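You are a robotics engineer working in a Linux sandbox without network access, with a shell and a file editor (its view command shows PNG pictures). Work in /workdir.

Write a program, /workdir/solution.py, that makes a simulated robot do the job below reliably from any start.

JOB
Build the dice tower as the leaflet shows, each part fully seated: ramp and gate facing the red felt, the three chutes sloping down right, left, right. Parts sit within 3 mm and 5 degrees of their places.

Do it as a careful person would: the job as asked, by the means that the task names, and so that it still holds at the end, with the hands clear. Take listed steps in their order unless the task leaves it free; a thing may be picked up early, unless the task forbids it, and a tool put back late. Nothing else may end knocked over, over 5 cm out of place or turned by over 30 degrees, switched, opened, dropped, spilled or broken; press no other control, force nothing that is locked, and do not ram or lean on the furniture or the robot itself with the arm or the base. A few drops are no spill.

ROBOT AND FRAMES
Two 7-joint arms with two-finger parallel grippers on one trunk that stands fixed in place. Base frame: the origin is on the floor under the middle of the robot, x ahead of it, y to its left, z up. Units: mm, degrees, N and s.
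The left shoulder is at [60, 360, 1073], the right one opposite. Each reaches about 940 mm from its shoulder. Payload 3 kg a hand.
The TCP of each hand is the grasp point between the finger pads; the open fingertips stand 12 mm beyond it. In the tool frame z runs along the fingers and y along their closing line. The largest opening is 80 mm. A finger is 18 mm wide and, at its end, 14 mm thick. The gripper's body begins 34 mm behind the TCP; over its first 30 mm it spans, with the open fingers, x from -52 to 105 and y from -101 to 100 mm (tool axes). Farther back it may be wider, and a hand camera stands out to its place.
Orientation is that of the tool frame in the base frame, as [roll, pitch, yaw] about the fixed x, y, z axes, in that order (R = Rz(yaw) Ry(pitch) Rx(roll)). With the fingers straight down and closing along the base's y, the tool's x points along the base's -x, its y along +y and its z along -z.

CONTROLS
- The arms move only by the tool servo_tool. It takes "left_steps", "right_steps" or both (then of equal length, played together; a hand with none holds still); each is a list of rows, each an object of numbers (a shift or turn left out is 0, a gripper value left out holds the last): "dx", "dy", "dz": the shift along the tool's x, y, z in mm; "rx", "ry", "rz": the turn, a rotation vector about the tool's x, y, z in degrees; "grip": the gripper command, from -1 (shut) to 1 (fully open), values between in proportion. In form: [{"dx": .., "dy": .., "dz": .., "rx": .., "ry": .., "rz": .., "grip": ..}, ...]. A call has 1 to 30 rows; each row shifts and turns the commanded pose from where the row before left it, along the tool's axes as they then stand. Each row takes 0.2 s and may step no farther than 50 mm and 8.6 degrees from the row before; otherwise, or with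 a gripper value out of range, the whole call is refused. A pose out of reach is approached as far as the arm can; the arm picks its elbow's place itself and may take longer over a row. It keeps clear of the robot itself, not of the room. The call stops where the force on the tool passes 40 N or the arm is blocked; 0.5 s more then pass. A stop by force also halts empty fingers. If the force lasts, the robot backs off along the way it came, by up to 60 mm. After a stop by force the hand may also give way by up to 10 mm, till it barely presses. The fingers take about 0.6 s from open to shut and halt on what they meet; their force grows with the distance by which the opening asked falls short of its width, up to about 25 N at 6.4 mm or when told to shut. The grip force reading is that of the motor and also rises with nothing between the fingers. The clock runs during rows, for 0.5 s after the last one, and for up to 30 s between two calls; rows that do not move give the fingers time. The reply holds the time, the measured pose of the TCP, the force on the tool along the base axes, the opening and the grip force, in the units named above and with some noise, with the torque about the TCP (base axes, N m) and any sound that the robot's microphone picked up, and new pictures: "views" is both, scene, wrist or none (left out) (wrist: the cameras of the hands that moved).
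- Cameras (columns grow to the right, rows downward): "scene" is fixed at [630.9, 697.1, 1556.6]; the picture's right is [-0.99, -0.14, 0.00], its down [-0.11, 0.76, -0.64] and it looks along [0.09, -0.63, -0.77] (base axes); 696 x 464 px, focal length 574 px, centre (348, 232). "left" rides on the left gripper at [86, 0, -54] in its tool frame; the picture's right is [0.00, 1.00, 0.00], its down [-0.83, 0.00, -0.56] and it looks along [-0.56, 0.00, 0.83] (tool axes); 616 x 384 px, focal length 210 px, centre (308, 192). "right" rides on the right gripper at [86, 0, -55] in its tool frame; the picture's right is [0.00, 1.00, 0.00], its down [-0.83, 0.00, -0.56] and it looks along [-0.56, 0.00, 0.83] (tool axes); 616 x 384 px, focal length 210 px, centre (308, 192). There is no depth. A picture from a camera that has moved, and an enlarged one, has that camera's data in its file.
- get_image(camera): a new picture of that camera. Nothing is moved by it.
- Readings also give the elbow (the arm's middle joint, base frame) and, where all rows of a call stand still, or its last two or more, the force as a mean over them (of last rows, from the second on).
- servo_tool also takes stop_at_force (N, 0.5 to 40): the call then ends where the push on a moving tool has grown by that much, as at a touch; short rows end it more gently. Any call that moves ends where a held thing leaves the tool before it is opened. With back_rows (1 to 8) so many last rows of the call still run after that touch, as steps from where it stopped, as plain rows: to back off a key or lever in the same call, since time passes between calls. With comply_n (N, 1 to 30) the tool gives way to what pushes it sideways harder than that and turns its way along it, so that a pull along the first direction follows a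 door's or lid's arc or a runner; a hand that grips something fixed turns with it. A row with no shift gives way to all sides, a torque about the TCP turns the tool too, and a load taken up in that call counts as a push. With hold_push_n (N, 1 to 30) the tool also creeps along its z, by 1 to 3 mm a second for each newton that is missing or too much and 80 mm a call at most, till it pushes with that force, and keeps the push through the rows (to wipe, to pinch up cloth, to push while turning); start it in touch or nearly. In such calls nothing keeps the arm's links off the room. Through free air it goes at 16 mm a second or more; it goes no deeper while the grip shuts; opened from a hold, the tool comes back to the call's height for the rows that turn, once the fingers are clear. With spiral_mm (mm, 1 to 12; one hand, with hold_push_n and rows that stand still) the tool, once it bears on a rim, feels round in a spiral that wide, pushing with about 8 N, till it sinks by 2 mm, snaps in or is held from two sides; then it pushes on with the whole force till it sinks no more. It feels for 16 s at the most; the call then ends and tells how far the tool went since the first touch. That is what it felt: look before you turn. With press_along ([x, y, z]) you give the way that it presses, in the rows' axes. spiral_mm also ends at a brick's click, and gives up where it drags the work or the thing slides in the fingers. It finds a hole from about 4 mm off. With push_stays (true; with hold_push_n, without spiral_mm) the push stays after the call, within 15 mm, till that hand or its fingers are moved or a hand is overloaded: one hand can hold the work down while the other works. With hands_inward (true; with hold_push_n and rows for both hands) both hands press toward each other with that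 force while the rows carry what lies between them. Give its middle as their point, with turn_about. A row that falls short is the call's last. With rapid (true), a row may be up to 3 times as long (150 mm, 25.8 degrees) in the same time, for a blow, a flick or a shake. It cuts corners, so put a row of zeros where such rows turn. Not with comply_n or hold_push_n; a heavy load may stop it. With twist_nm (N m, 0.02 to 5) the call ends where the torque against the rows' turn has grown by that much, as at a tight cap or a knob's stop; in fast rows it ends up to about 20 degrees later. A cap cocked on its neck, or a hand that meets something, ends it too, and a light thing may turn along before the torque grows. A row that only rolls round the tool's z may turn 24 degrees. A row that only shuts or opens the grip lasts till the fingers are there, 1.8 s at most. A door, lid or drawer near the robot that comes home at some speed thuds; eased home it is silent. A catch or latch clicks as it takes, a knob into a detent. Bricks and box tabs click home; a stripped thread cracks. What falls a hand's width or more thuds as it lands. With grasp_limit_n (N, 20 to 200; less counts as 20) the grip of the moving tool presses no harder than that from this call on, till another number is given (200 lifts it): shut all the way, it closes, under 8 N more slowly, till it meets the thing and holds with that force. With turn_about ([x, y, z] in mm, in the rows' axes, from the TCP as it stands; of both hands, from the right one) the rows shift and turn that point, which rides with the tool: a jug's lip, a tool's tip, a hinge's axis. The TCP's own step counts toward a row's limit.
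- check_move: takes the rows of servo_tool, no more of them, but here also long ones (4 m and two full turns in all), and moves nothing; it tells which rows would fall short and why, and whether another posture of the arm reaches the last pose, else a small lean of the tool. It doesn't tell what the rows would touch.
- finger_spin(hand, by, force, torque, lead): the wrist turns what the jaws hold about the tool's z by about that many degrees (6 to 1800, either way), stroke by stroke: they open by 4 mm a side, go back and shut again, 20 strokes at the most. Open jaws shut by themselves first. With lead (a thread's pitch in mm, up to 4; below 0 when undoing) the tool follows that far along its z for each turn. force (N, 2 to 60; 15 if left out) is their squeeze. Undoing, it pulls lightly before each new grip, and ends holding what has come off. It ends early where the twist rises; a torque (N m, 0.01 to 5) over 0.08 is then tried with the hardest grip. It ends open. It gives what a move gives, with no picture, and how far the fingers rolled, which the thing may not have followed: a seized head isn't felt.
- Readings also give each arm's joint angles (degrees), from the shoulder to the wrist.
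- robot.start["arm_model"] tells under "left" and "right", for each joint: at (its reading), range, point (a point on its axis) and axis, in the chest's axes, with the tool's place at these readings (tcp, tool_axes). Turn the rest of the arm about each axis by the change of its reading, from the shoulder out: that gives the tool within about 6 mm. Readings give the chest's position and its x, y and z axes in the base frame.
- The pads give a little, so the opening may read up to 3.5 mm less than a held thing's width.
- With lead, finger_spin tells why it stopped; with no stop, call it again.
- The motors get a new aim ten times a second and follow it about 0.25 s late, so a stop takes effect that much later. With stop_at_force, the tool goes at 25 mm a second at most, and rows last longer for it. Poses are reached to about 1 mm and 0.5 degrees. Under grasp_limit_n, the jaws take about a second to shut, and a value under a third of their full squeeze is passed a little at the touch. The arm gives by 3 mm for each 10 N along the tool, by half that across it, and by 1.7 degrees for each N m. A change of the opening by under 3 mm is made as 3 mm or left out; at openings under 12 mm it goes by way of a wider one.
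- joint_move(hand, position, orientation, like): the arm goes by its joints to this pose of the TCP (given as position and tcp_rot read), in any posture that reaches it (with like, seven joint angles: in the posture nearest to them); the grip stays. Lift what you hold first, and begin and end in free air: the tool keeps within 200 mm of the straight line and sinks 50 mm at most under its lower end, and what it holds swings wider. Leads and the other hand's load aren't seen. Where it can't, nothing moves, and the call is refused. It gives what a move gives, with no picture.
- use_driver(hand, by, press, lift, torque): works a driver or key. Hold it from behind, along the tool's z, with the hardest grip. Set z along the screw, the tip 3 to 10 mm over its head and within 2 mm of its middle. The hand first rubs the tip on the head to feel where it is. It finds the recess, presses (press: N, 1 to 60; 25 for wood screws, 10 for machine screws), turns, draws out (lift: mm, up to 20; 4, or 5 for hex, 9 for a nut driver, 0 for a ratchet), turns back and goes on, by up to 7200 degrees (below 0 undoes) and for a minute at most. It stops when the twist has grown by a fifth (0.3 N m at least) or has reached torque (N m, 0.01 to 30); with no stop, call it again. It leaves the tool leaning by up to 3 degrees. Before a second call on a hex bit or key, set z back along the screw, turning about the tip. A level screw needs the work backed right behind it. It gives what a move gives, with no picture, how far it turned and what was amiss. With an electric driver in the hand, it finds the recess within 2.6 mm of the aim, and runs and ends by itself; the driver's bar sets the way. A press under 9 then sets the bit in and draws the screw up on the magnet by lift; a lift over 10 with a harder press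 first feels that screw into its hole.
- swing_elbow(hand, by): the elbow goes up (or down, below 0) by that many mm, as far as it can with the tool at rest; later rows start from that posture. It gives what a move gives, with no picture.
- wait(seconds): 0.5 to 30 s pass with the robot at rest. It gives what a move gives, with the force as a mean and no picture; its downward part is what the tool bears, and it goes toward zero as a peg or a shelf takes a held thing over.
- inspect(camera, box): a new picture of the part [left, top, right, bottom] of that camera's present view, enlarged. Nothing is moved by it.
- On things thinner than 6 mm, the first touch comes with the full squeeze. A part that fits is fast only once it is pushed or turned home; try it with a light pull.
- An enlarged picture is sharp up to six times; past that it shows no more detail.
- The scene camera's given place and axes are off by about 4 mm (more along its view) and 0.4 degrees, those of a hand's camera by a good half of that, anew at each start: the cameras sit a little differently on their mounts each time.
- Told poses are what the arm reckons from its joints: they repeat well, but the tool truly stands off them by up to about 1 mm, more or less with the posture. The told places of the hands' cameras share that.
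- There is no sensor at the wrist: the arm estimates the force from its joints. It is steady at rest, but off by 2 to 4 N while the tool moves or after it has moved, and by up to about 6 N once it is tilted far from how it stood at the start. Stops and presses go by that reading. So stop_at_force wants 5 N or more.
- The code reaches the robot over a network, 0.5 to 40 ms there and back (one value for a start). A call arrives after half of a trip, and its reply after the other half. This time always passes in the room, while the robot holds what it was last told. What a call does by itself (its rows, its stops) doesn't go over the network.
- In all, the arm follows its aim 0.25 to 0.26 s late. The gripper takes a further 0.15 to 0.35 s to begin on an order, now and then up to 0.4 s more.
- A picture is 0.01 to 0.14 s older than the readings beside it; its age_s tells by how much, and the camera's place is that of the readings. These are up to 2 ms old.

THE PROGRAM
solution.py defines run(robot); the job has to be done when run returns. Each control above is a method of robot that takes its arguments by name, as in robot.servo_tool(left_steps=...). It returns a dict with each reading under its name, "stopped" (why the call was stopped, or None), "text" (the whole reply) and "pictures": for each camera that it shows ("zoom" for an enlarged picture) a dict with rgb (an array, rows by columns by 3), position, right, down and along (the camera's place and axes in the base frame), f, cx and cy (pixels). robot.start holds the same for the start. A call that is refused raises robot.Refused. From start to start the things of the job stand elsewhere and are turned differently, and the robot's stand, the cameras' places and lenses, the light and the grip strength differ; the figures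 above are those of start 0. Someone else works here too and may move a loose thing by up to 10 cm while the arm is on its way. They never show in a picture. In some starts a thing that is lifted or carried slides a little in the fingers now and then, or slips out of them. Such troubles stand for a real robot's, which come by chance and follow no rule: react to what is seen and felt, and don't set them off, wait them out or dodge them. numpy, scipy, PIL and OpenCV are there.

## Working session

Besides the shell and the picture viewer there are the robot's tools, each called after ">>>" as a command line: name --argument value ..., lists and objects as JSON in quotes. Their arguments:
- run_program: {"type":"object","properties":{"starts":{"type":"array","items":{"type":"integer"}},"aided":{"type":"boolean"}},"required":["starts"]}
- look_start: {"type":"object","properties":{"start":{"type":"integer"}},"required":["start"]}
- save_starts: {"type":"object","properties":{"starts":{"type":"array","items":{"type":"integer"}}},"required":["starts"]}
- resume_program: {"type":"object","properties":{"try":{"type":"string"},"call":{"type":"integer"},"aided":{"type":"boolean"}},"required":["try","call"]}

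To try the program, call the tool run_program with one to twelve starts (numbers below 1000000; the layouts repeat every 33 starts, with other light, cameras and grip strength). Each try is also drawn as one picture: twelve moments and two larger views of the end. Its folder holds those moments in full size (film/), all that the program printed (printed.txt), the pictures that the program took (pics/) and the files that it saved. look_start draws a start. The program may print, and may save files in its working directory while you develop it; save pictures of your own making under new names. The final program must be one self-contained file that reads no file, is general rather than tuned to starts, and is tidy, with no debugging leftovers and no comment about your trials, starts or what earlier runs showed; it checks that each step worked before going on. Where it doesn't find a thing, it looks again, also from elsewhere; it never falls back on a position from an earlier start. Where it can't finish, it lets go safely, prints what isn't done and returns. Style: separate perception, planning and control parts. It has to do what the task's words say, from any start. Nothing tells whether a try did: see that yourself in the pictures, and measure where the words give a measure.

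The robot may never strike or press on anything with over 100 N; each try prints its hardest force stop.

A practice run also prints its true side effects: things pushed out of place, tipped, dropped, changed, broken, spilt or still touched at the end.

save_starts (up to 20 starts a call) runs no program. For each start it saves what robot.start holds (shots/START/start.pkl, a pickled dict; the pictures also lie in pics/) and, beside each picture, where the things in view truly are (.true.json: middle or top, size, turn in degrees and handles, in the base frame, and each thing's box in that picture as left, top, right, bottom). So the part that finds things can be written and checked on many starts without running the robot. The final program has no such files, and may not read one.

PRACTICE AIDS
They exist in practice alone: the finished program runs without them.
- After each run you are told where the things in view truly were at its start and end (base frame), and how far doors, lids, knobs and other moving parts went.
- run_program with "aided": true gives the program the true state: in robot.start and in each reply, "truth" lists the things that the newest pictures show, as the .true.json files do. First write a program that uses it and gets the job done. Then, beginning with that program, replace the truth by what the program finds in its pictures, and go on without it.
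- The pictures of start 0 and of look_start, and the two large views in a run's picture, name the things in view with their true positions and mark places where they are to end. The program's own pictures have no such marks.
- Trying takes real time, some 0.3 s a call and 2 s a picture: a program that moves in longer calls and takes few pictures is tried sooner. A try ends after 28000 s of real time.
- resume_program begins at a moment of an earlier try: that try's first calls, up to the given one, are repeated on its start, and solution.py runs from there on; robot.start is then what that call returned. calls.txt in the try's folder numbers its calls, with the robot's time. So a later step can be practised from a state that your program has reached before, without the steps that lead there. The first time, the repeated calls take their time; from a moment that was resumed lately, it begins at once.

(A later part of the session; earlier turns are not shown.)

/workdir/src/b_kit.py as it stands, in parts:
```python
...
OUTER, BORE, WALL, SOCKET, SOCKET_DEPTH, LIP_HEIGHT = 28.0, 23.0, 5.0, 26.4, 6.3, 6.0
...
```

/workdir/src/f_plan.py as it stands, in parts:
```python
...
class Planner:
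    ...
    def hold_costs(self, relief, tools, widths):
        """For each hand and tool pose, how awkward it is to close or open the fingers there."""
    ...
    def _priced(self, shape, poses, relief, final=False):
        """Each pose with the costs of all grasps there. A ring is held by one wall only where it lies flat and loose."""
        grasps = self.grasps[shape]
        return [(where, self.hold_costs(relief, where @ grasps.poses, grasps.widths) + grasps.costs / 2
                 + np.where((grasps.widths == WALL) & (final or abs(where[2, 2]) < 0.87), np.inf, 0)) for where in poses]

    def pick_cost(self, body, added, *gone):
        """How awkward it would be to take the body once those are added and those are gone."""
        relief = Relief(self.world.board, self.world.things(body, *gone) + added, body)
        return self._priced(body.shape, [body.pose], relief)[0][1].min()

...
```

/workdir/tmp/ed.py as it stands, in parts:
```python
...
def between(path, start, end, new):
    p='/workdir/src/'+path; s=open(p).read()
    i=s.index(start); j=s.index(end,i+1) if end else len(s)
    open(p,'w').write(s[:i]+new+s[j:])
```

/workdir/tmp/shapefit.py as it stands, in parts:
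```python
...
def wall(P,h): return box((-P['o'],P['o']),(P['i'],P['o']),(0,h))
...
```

```bash
cd /workdir; cat src/head.txt src/a_geom.py src/b_kit.py; cat tmp/clean.py tmp/mk.sh tmp/build.py
```

```text
"""Builds the dice tower of the leaflet: ramp, gatehouse, three chutes with storeys between, crown and fence.

Perception fits models of the kit to the pictures of the hands' cameras. Planning chooses an arm, a grasp
and, if need be, a stop on the way for each part. Control carries that out, checks each step by sight
and by feel, and looks round afresh whenever something is not as believed.
"""
import itertools

import cv2
import numpy as np
from scipy import ndimage
from scipy.linalg import block_diag
from scipy.spatial import ConvexHull
from scipy.spatial.transform import Rotation, Slerp

# ======================================================================================
# Geometry: poses are 4 x 4 matrices in mm, angles are in degrees
# ======================================================================================

UP = np.array([0.0, 0.0, 1.0])


def turn(axis, degrees):
    """Pose that turns about the x, y or z axis."""
    return pose(Rotation.from_euler(axis, degrees, degrees=True).as_matrix())


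def shift(x=0.0, y=0.0, z=0.0):
    return pose(position=(x, y, z))


def pose(rotation=np.eye(3), position=(0, 0, 0)):
    result = np.eye(4)
    result[:3, :3], result[:3, 3] = rotation, position
    return result


def inverse(T):
    return np.linalg.inv(T)


def apply(T, points):
    return np.asarray(points, float) @ T[:3, :3].T + T[:3, 3]


def nudged(T, twist):
    """T shifted by twist[:3] and turned about its own origin by twist[3:] (radians)."""
    return pose((Rotation.from_rotvec(twist[3:]) * Rotation.from_matrix(T[:3, :3])).as_matrix(), T[:3, 3] + twist[:3])


def twist_between(A, B):
    """The twist for which nudged(A, twist) is B."""
    return np.r_[B[:3, 3] - A[:3, 3], Rotation.from_matrix(B[:3, :3] @ A[:3, :3].T).as_rotvec()]


def gap(A, B):
    """Distance and angle between two poses."""
    twist = twist_between(A, B)
    return np.linalg.norm(twist[:3]), np.degrees(np.linalg.norm(twist[3:]))


def joined(legs):
    """One string of poses from legs that are poses or strings of poses."""
    return np.concatenate([np.reshape(leg, (-1, 4, 4)) for leg in legs])


def evenly(way, step, step_turn):
    """Poses along a way after its first, none more than so many mm and degrees from the one before."""
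    steps = np.cumsum([0] + [max(*np.divide(gap(A, B), (step, step_turn)), 1e-6) for A, B in zip(way, way[1:])])
    marks = np.linspace(0, steps[-1], int(steps[-1]) + 2)[1:]
    rotations = Slerp(steps, Rotation.from_matrix(way[:, :3, :3]))(marks).as_matrix()
    positions = np.transpose([np.interp(marks, steps, way[:, axis, 3]) for axis in range(3)])
    return list(map(pose, rotations, positions))


def yaw_of(T):
    return np.degrees(np.arctan2(T[1, 0] - T[0, 1], T[0, 0] + T[1, 1]))


def levelled(T):
    return shift(*T[:3, 3]) @ turn("z", yaw_of(T))


def unit(vectors):
    return vectors / np.maximum(np.linalg.norm(vectors, axis=-1, keepdims=True), 1e-9)


def wrap(degrees):
    return (degrees + 180) % 360 - 180


def lean_of(T):  # DEV
    return np.degrees(np.arccos(np.clip(T[2, 2], -1, 1)))  # DEV
def log(*items):  # DEV
    def show(x):  # DEV
        if hasattr(x, "pose"):  # DEV
            return f"[{x.middle[0]:.1f} {x.middle[1]:.1f} {x.middle[2]:.1f} y{yaw_of(x.pose):.1f} l{lean_of(x.pose):.1f}]"  # DEV
        return str(np.round(x, 2).tolist()).replace(",", "") if isinstance(x, (np.ndarray, float, np.floating, tuple)) else str(x)  # DEV
    LOG.append(" ".join(map(show, items)))  # DEV
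LOG = []  # DEV
from a_geom import *
#--


# ======================================================================================
# The kit: every thing is a union of convex blocks. Its origin is the middle of its
# underside; seen from the felt, x points right and y away.
# ======================================================================================

def box(x, y, z):
    return np.array(list(itertools.product(x, y, z)), float)


def bar(section, x):
    """A (y, z) section drawn out along x."""
    return np.array([(end, y, z) for end in x for y, z in section], float)


def mirrored(block):
    return [block, block * [-1, 1, 1]]


def around(block, quarters=range(4)):
    return [apply(turn("z", 90 * quarter), block) for quarter in quarters]


class Blocks:
    """Convex blocks that points and rays can be tested against."""

    def __init__(self, blocks):
        self.blocks = blocks
        self.faces = [np.unique(ConvexHull(block).equations.round(5) + 0.0, axis=0) for block in blocks]
        most = max(len(faces) for faces in self.faces)
        self.planes = np.array([np.resize(faces, (most, 4)) for faces in self.faces], np.float32)
        corners = np.vstack(blocks)
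        self.corners = corners[ConvexHull(corners).vertices]
        self.middle = (corners.min(0) + corners.max(0)) / 2
        self.size = np.ptp(corners, axis=0)
        self.radius = np.linalg.norm(corners - self.middle, axis=1).max()

    def outside(self, points):
        """Roughly how far points lie outside; below zero inside."""
        return (np.tensordot(points, self.planes[..., :3], (-1, -1)) + self.planes[..., 3]).max(-1).min(-1)

    def cast(self, origin, rays):
        """Distance, surface normal and block number where each ray first hits."""
        slope = np.tensordot(self.planes[..., :3], rays.astype(np.float32), (-1, -1))
        slope[np.abs(slope) < 1e-7] = 1e-7
        reach = -(self.planes[..., :3] @ origin + self.planes[..., 3]).astype(np.float32)[..., None] / slope
        entries = np.where(slope < 0, reach, -np.inf)
        entry = entries.max(1)
        entry[(entry >= np.where(slope > 0, reach, np.inf).min(1)) | (entry <= 0)] = np.inf
        block, ray = entry.argmin(0), np.arange(len(rays))
        return entry[block, ray], self.planes[block, entries[block, :, ray].argmax(1), :3], block


class Shape(Blocks):
    """A thing's blocks, with points along its edges, inside it (core) and just round it (halo).

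    colour: one name, or one for each block. folds: how many turns about z leave it the same.
    pinches: (closing axis, middle of the pads, width, cost) of the ways in which it may be held.
    """

    def __init__(self, name, colour, blocks, folds=1, pinches=(), spacing=2.5):
        super().__init__(blocks)
        self.name, self.folds, self.pinches = name, folds, pinches
        self.paint = [colour] * len(blocks) if isinstance(colour, str) else colour
        self.colour = self.paint[0]
        self.edges, self.tangents = self._edge_points(spacing)
        self.twins = [turn("z", 360 / folds * k) for k in range(folds)]
        self.hull = Blocks([self.corners])
        cloud = self.middle + np.random.default_rng(0).uniform(-1, 1, (6000, 3)) * (self.size / 2 + 8)
        rim = self.edges[self.hull.outside(self.edges) > -0.1]
        self.feet = np.vstack([self.corners, rim[::len(rim) // 80 + 1]])
        self.core = cloud[self.outside(cloud) < -1][:200]
        self.halo = cloud[np.abs(self.hull.outside(cloud) - 5) < 3][:200]

    def _edge_points(self, spacing):
        points, tangents = [], []
        for block, faces in zip(self.blocks, self.faces):
            on_face = np.abs(block @ faces[:, :3].T + faces[:, 3]) < 0.01
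            for i, j in itertools.combinations(range(len(block)), 2):
                length = np.linalg.norm(block[j] - block[i])
                if (on_face[i] & on_face[j]).sum() >= 2 and length > 3:
                    count = max(int(length / spacing), 1)
                    points += [block[i] + (block[j] - block[i]) * (k + 0.5) / count for k in range(count)]
                    tangents += [(block[j] - block[i]) / length] * count
        points, tangents = np.array(points), np.array(tangents)
        across = unit(np.cross(tangents, [0.31, 0.57, 0.76]))
        angles = np.linspace(0, 2 * np.pi, 48, endpoint=False)
        filled = np.mean([self.outside(points + 0.1 * (np.cos(a) * across + np.sin(a) * np.cross(tangents, across)))
                          < 1e-3 for a in angles], axis=0)
        crease = np.flatnonzero((np.abs(filled - 0.5) > 0.05) & (filled < 0.95))
        crease = crease[np.unique(points[crease].round(1), axis=0, return_index=True)[1]]
        return points[crease], tangents[crease]

    def rests(self, tipping=5):
        """Its poses on a level top, middle over the origin, that bear a tilt of so many degrees."""
        poses, weight = {}, self.core.mean(0)
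        for *normal, offset in self.hull.faces[0]:
            lying = pose(Rotation.align_vectors([-UP], [normal])[0].as_matrix())
            lying = shift(*-apply(lying, self.middle)[:2], -offset) @ lying
            corners, centre = apply(lying, self.corners), apply(lying, weight)
            sides = ConvexHull(corners[corners[:, 2] < 0.05, :2]).equations
            if -(sides @ [*centre[:2], 1]).max() > centre[2] * np.tan(np.radians(tipping)):
                poses[max(tuple((twin[:3, :3] @ normal).round(1)) for twin in self.twins)] = lying
        return list(poses.values())


OUTER, BORE, WALL, SOCKET, SOCKET_DEPTH, LIP_HEIGHT = 28.0, 23.0, 5.0, 26.4, 6.3, 6.0
FLOOR, TOWER_Y, SLOT_Y, SLOT_TOP = 4.2, 47.4, -72.95, 21.5
BOARD_SIZE = (550.0, 320.0, 9.0)
LOW_RING_PINCHES = {13: 0, 16: 0.7, 7: 1.5, 21: 5, -2: 8, 26: 10}


def lip(z):
    """One side of the chamfered lip that the next ring slips over."""
    section = [(BORE, 0), (25.3, 0), (25.3, LIP_HEIGHT - 1.9), (24.05, LIP_HEIGHT), (BORE, LIP_HEIGHT)]
    return np.array([(side * y, y, z + rise) for side in (-1, 1) for y, rise in section])


def walls(height, quarters=range(4)):
    return (around(box((-OUTER, OUTER), (BORE, OUTER), (SOCKET_DEPTH, height)), quarters)
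            + around(box((-OUTER, OUTER), (SOCKET, OUTER), (0, SOCKET_DEPTH)), quarters))


def ring_pinches(costs):
    """Pinches across a ring at these heights, each with its cost."""
    return [(axis, np.r_[np.roll([0, aside], axis), z], 2 * OUTER, cost + abs(aside) / 8)
            for axis in (0, 1) for z, cost in costs.items() for aside in (0, -12, 12)]


def wall_pinches(*heights):
    """Pinches with one finger inside a ring: a last resort for one that has fallen into a tight spot."""
    return [(axis, np.r_[np.roll([side * (BORE + WALL / 2), 0], axis), z], WALL, 24)
            for axis in (0, 1) for side in (-1, 1) for z in heights]


def make_base():
    blocks = [box((-36.9, 36.9), (-82.4, 82.4), (0.2, FLOOR - 0.2))]
    blocks += mirrored(box((29.6, 36.9), (-63.4, 14.05), (2, 18.95)))
    blocks += mirrored(box((29.6, 36.9), (-82.4, -63.4), (2, 20.9)))
    for side in (-1, 1):
        jamb = [(4.35, 2), (9.45, 2), (9.45, SLOT_TOP), (5.95, SLOT_TOP), (4.35, SLOT_TOP - 2.1)]
        blocks += mirrored(bar([(SLOT_Y + side * y, z) for y, z in jamb], (22, 29.6)))
    stub = lip(FLOOR) * [1, -1, 1]
    stub[:5, 0] = 16.9
    for block in around(lip(FLOOR), (0, 1, 3)) + mirrored(stub):
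        block[block[:, 2] == FLOOR, 2] -= 0.2
        blocks.append(block + [0, TOWER_Y, 0])
    felt = box((-29, 29), (-64.4, 17.3), (FLOOR - 0.2, FLOOR + 0.3))
    return Shape("base", ["grey"] * len(blocks) + ["red"], blocks + [felt], spacing=3)


def make_gatehouse():
    front = (-OUTER, -BORE)
    blocks = walls(51, (0, 1, 3)) + around(lip(51)) + [box((-17, 17), front, (36, 51))]
    blocks += mirrored(box((17, OUTER), front, (SOCKET_DEPTH, 51)))
    blocks += mirrored(box((17, OUTER), (-OUTER, -SOCKET), (0, SOCKET_DEPTH)))
    blocks += mirrored(np.array([(x, y, z) for y in front for x, z in ((17, 28), (17, 36), (7, 36))]))
    pinches = [pinch for pinch in ring_pinches({42: 0, 33: 0.7, 14: 2.5}) if pinch[0] == 0 or pinch[1][2] > 40]
    return Shape("gatehouse", "grey", blocks, 1, pinches + wall_pinches(45))


def make_chute():
    slope = bar([(BORE, 23.1), (-1.1, 8.9), (-1.1, 7.5), (BORE, 7.5)], (-BORE, BORE))
    blocks = walls(18) + around(lip(18)) + around(slope, [1])
    return Shape("chute", "orange", blocks, 1, ring_pinches(LOW_RING_PINCHES) + wall_pinches(10, 15))


def make_crown():
    blocks = walls(18)
    for span in ((-OUTER, -16.1), (-5.9, 5.9), (16.1, OUTER)):
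        blocks += around(box(span, (BORE, OUTER), (18, 26)))
    return Shape("crown", "purple", blocks, 4, ring_pinches(LOW_RING_PINCHES) + wall_pinches(10, 17))


def make_storey():
    pinches = ring_pinches({18: 0, 11: 1.5, 27: 3, 4: 4}) + wall_pinches(10, 24)
    return Shape("storey", "grey", walls(30) + around(lip(30)), 4, pinches)


def make_fence():
    blocks = [np.vstack([box((-29, 29), (-4, 4), (1.2, 21.9)), box((-27.8, 27.8), (-2.8, 2.8), [0])])]
    for span in ((3.05, 13), (19.1, 29)):
        blocks += mirrored(box(span, (-4, 4), (21.9, 28.8)))
    pinches = [(0, (0, y, z), 58.0, max(z - 27, 0) / 3 + abs(y) / 4)
               for z in (16, 23, 28, 30) for y in (0, -7, 7, -8.5, 8.5)]
    return Shape("fence", "purple", blocks, 2, pinches + [(1, (x, 0, 16), 8.0, 1) for x in (0, -15, 15)], spacing=2)


def make_ramp():
    wedge = bar([(-22.5, 0), (22.5, 0), (22.5, 32), (15, 32), (-22.5, 1.9)], (-22.5, 22.5))
    pinches = [(0, (0, y, z), 45.0, 0.7 * rank)
               for rank, (y, z) in enumerate(((10, 17.5), (12, 20), (8, 12), (12, 13), (0, 9), (15, 26)))]
    pinches += [(2, (x, y, 16), 32.0, 2) for x in (-12, 0, 12) for y in (10, 14)]
    return Shape("ramp", "orange", [wedge], 1, pinches, spacing=1.5)


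def make_board():
    half_x, half_y, thickness = BOARD_SIZE[0] / 2, BOARD_SIZE[1] / 2, BOARD_SIZE[2]
    mat = box((6.2 - half_x, half_x - 6.2), (6.2 - half_y, half_y - 6.2), (-0.3, 0))
    return Shape("board", "green", [mat], 2, spacing=thickness)


BASE, BOARD, RAMP, GATEHOUSE = make_base(), make_board(), make_ramp(), make_gatehouse()
CHUTE, STOREY, CROWN, FENCE = make_chute(), make_storey(), make_crown(), make_fence()
FELT = Blocks(BASE.blocks[-1:])


class Step:
    """One step of the leaflet: a part and its place on the base.

    entry: how deep it slides in. guided: below what height over its place it can't go astray any more.
    back: how far it is aimed behind its place.
    play: by how many mm and degrees it may be aimed off the part below; None if it goes on the base alone.
    """

    def __init__(self, label, shape, y, z, entry=LIP_HEIGHT, guided=LIP_HEIGHT - 1.5, yaw=0, play=0.6, back=0.0):
        self.label, self.shape, self.place = label, shape, shift(0, y, FLOOR + z) @ turn("z", yaw)
        self.entry, self.guided, self.play, self.back = entry, guided, play, back


LEAFLET_STEPS = [
    Step("ramp", RAMP, TOWER_Y, 0, play=None),
    Step("gatehouse", GATEHOUSE, TOWER_Y, 0, entry=32 - SOCKET_DEPTH, play=0, back=0.5),
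    Step("first chute", CHUTE, TOWER_Y, 51),
    Step("first storey", STOREY, TOWER_Y, 69),
    Step("second chute", CHUTE, TOWER_Y, 99, yaw=180),
    Step("second storey", STOREY, TOWER_Y, 117),
    Step("third chute", CHUTE, TOWER_Y, 147),
    Step("crown", CROWN, TOWER_Y, 165),
    Step("fence", FENCE, SLOT_Y, 0, entry=SLOT_TOP - FLOOR, guided=11, play=None),
]


class Body:
    """A shape at a pose in the robot's base frame."""

    def __init__(self, shape, where):
        self.shape, self.pose = shape, where
        self.support = 0.0  # summed over all looks, how well this pose and each look-alike were borne out

    @property
    def middle(self):
        return apply(self.pose, self.shape.middle)

    @property
    def top(self):
        return apply(self.pose, self.shape.corners)[:, 2].max()

    @property
    def bottom(self):
        return apply(self.pose, self.shape.corners)[:, 2].min()

    def cast(self, origin, rays):
        distance, normal, block = self.shape.cast(apply(inverse(self.pose), origin), rays @ self.pose[:3, :3])
        return distance, normal @ self.pose[:3, :3].T, block

    def bears(self, other):
        """Whether the other body lies on this one."""
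        sunk = apply(inverse(self.pose) @ shift(z=-5) @ other.pose, other.shape.feet)
        return other.middle[2] > self.middle[2] + 3 and self.shape.hull.outside(sunk).min() < -1.5

    def hides(self, origin, points):
        """Which points lie behind this body, seen from the origin."""
        rays = unit(points - origin)
        near = np.linalg.norm(np.cross(rays, self.middle - origin), axis=1) < self.shape.radius
        hidden = np.zeros(len(points), bool)
        if near.any():
            hidden[near] = self.cast(origin, rays[near])[0] < np.linalg.norm(points[near] - origin, axis=1) - 1
        return hidden


def besides(bodies, *left_out):
    return [body for body in bodies if body is not None and body not in left_out]


# The hand, in the tool frame, as boxes ((x), (y), (z)). A finger's y counts from its pad.
FINGER = [((-9, 9), (0, 15), (-5.5, 10.5)), ((-6, 6), (0, 15), (10.5, 12.5)),
          ((-10, 10), (8, 22), (-14, -5.5)), ((-10.5, 10.5), (11, 26.5), (-34, -14))]
PALM = [((-18, 18), (-103, 103), (-45, -34)), ((-24, 24), (-104, 104), (-70, -45)),
        ((-31, 31), (-104, 104), (-110, -70)), ((-52, -28), (-17, 17), (-81, -42)),
        ((74, 110), (-14, 14), (-82, -46)), ((28, 80), (-8, 8), (-98, -62)),
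        ((-48, 48), (-100, 100), (-150, -110))]
PAD_MIDDLE = 3.5
LENS = pose([[0, -0.8266, -0.5628], [1, 0, 0], [0, -0.5628, 0.8266]], (85.7, 0, -54.6))


def hand_boxes(opening):
    """The corners of the fingers' boxes, then of the palm's."""
    finger = [box(*spans) + [0, opening / 2, 0] for spans in FINGER]
    return finger + [block * [1, -1, 1] for block in finger] + [box(*spans) for spans in PALM]


def drawn_out(tools, distance):
    """The tool moved the steepest way in which its fingers can slide off what is between them."""
    drawn = tools.copy()
    drawn[..., :3, 3] += distance * unit(UP - tools[..., :3, 1] * tools[..., 2:3, 1])
    return drawn


# ======================================================================================
# What is known of the table
# ======================================================================================

class World:
    """The board, the leaflet, the base with the parts built on it, and the loose parts."""

    def __init__(self, board):
        self.board, self.leaflet, self.base = board, None, None
        self.built, self.loose = [], []

    @property
    def tower(self):
        """The base and what is built on it, topmost first."""
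        return besides(self.built[::-1] + [self.base])

    @property
    def kit(self):
        return self.tower + self.loose

    @property
    def height(self):
        return max(body.top for body in self.tower)

    def things(self, *without):
        return besides([self.leaflet] + self.kit, *without)

    def place(self, step):
        return self.base.pose @ step.place

    def offset(self, body, step):
        """The body's pose relative to its place in that step."""
        offsets = [inverse(self.place(step)) @ body.pose @ twin for twin in body.shape.twins]
        return max(offsets, key=np.trace)

    def aim(self, step):
        """Where the next part is to go: as near to its place as the part below allows."""
        if step.play is None:
            return self.place(step)
        below = LEAFLET_STEPS[len(self.built) - 1]
        offset = below.place @ self.offset(self.built[-1], below) @ inverse(below.place)
        astray = np.r_[(apply(offset, step.place[:3, 3]) - step.place[:3, 3])[:2], yaw_of(offset)]
        x, y, yaw = astray - astray.clip(-step.play, step.play)
        return self.base.pose @ shift(x, y + step.back) @ step.place @ turn("z", yaw)

    def adopt_seated(self):
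        """Counts as built the loose parts that sit in their places, in the leaflet's order."""
        for step in LEAFLET_STEPS[len(self.built):]:
            for body in self.loose:
                offset = self.offset(body, step)
                if (body.shape is step.shape and np.hypot(*offset[:2, 3]) < 2.7 and abs(offset[2, 3]) < 1.6
                        and gap(offset, np.eye(4))[1] < 4):
                    body.pose = self.place(step) @ shift(*offset[:2, 3]) @ turn("z", yaw_of(offset))
                    self.loose.remove(body)
                    self.built.append(body)
                    break
            else:
                return

    def beyond(self, points):
        """How far points lie outside the board, seen from above; below zero inside."""
        return (np.abs(apply(inverse(self.board.pose), points)[..., :2]) - np.array(BOARD_SIZE[:2]) / 2).max(-1)


class Relief:
    """The height of the table and of whatever stands on it, millimetre by millimetre."""

    HALF = np.array([500, 600])

    def __init__(self, board, bodies, covered=None):
        """What the body `covered` would cover is left out: the hand that holds it can't touch that."""
        self.low, table = board.pose[:2, 3] - self.HALF, board.pose[2, 3] - BOARD_SIZE[2]
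        self.heights = np.full(2 * self.HALF, table, np.float32)
        blocks = [apply(board.pose, box(*[(-size / 2, size / 2) for size in BOARD_SIZE[:2]], [0]))]
        blocks += [apply(body.pose, block) for body in bodies for block in body.shape.blocks]
        for block in sorted(blocks, key=lambda block: block[:, 2].max()):
            self._paint(block, max(block[:, 2].max(), table))
        if covered is not None:
            self._paint(apply(covered.pose, covered.shape.corners), table)
        self._widened = {}

    def _paint(self, corners, height):
        outline = cv2.convexHull(((corners[:, :2] - self.low)[:, ::-1] * 16).round().astype(np.int32))
        cv2.fillConvexPoly(self.heights, outline, float(height), shift=4)

    def cells(self, points):
        cells = (points[..., :2] - self.low + 0.5).astype(int).clip(0, 2 * self.HALF - 1)
        return cells[..., 0], cells[..., 1]

    def headroom(self, points, margin=(0, 0.0)):
        """For each set of points, how far it could sink and keep a margin (sideways, upward) from everything."""
        if margin not in self._widened:
            self._widened[margin] = cv2.dilate(self.heights, np.ones((2 * margin[0] + 1,) * 2)) + margin[1]
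        return (points[..., 2] - self._widened[margin][self.cells(points)]).min(-1)
import re
out=''
for f in 'a_geom b_kit c_see d_find e_arm f_plan g_act h_job'.split():
    s=open(f'/workdir/src/{f}.py').read()
    out+=s.split('#--\n',1)[1] if '#--\n' in s else s
lines=[l for l in out.split('\n') if not l.endswith('# DEV') and not re.match(r'\s*log\(',l)]
out=re.sub(r'\n{4,}','\n\n\n','\n'.join(lines))
open('/workdir/solution.py','w').write(open('/workdir/src/head.txt').read()+out)
cd /workdir/src; python3 ../tmp/build.py a_geom.py b_kit.py c_see.py d_find.py e_arm.py f_plan.py g_act.py h_job.py z_dev.py; cd ..; python3 -c "import solution" && wc -l solution.py
import sys,glob
out=''
for f in sys.argv[1:]:
    s=open(f).read()
    if '#--\n' in s: s=s.split('#--\n',1)[1]
    out+=s
open('/workdir/solution.py','w').write(out)
```

```bash
cd /workdir/tmp; cat > e1.py <<'EOF'
from ed import *
between('/workdir/src/f_plan.py', '    def _priced(self', '    def pick_cost(self', '''    def _priced(self, shape, poses, relief, final=False):
        """Each pose with the costs of all grasps there. Only a ring that lies flat and loose is held by one wall."""
        grasps, priced = self.grasps[shape], []
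        for where in poses:
            costs = self.hold_costs(relief, where @ grasps.poses, grasps.widths) + grasps.costs / 2
            if final or abs(where[2, 2]) < 0.87:
                costs[:, grasps.widths == WALL] = np.inf
            priced.append((where, costs))
        return priced

''')
EOF
cat ed.py; python e1.py; grep -n "_priced(self" -A 14 ../src/f_plan.py; cat ok.py
```

```text
def sub(path, old, new, count=1):
    p='/workdir/src/'+path; s=open(p).read()
    assert s.count(old)>=1, (path, old[:70])
    assert count!=1 or s.count(old)==1, ('many', path, old[:70])
    open(p,'w').write(s.replace(old,new))
def between(path, start, end, new):
    p='/workdir/src/'+path; s=open(p).read()
    i=s.index(start); j=s.index(end,i+1) if end else len(s)
    open(p,'w').write(s[:i]+new+s[j:])
199:    def _priced(self, shape, poses, relief, final=False):
200-        """Each pose with the costs of all grasps there. A ring is held by one wall only where it lies flat and loose."""
201-        grasps = self.grasps[shape]
202-        return [(where, self.hold_costs(relief, where @ grasps.poses, grasps.widths) + grasps.costs / 2
203-                 + np.where((grasps.widths == WALL) & (final or abs(where[2, 2]) < 0.87), np.inf, 0)) for where in poses]
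204-
205-    def pick_cost(self, body, added, *gone):
206-        """How awkward it would be to take the body once those are added and those are gone."""
207-        relief = Relief(self.world.board, self.world.things(body, *gone) + added, body)
208-        return self._priced(body.shape, [body.pose], relief)[0][1].min()
209-
210-    def free_spots(self, relief, radius):
211-        """Places on the board, apart from each other; first those with room round them and in easy reach."""
212-        board = self.world.board
213-        places = level_grid(board.middle, 280, 8, board.top).reshape(-1, 3)
import sys,re,numpy as np
# paste-free check is not possible: truth is only in the tool reply; this summarises the logs
for r in sys.argv[1:]:
    L=open(f'/workdir/runs/{r}/log.txt').read().split('\n')
    seats=[np.array(re.search(r'\] \[(.*?)\]',l).group(1).split(),float) for l in L if l.startswith('  seat')]
    placed=[np.array(re.search(r'\[(.*?)\]',l).group(1).split(),float) for l in L if l.startswith('  placed')]
    ps=[float(l.split()[1]) for l in L if l.startswith('  placed')]
    hand=[float(l.split()[2]) for l in L if l.startswith('  in hand')]
    tw=[float(l.split()[1]) for l in L if l.startswith('  tower')]
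    part=[float(l.split()[1]) for l in L if l.startswith('  part')]
    print(r,'retries',sum(s[2]>1.5 for s in seats),'maxoff %.1f'%max([np.hypot(*p[:2]) for p in placed]+[0]),'min placed %.2f hand %.2f tower %.2f part %.2f'%(min(ps+[1]),min(hand+[1]),min(tw+[1]),min(part+[1])),'chk',sum('check_move' in l for l in L),'ref',sum('REFUSED' in l for l in L),'aside',sum(' aside ' in l for l in L),L[-2])Traceback (most recent call last):
  File "/workdir/tmp/e1.py", line 2, in <module>
    between('/workdir/src/f_plan.py', '    def _priced(self', '    def pick_cost(self', '''    def _priced(self, shape, poses, relief, final=False):
    ~~~~~~~^^^^^^^^^^^^^^^^^^^^^^^^^^^^^^^^^^^^^^^^^^^^^^^^^^^^^^^^^^^^^^^^^^^^^^^^^^^^^^^^^^^^^^^^^^^^^^^^^^^^^^^^^^^^^^^^^^^^^^^^^^^^^^^^^^^^^^^^^
            """Each pose with the costs of all grasps there. Only a ring that lies flat and loose is held by one wall."""
            ^^^^^^^^^^^^^^^^^^^^^^^^^^^^^^^^^^^^^^^^^^^^^^^^^^^^^^^^^^^^^^^^^^^^^^^^^^^^^^^^^^^^^^^^^^^^^^^^^^^^^^^^^^^^^
    ...<7 lines>...
    
    
    ''')
    ^^^^
  File "/workdir/tmp/ed.py", line 7, in between
    p='/workdir/src/'+path; s=open(p).read()
                              ~~~~^^^
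FileNotFoundError: [Errno 2] No such file or directory: '/workdir/src//workdir/src/f_plan.py'
```

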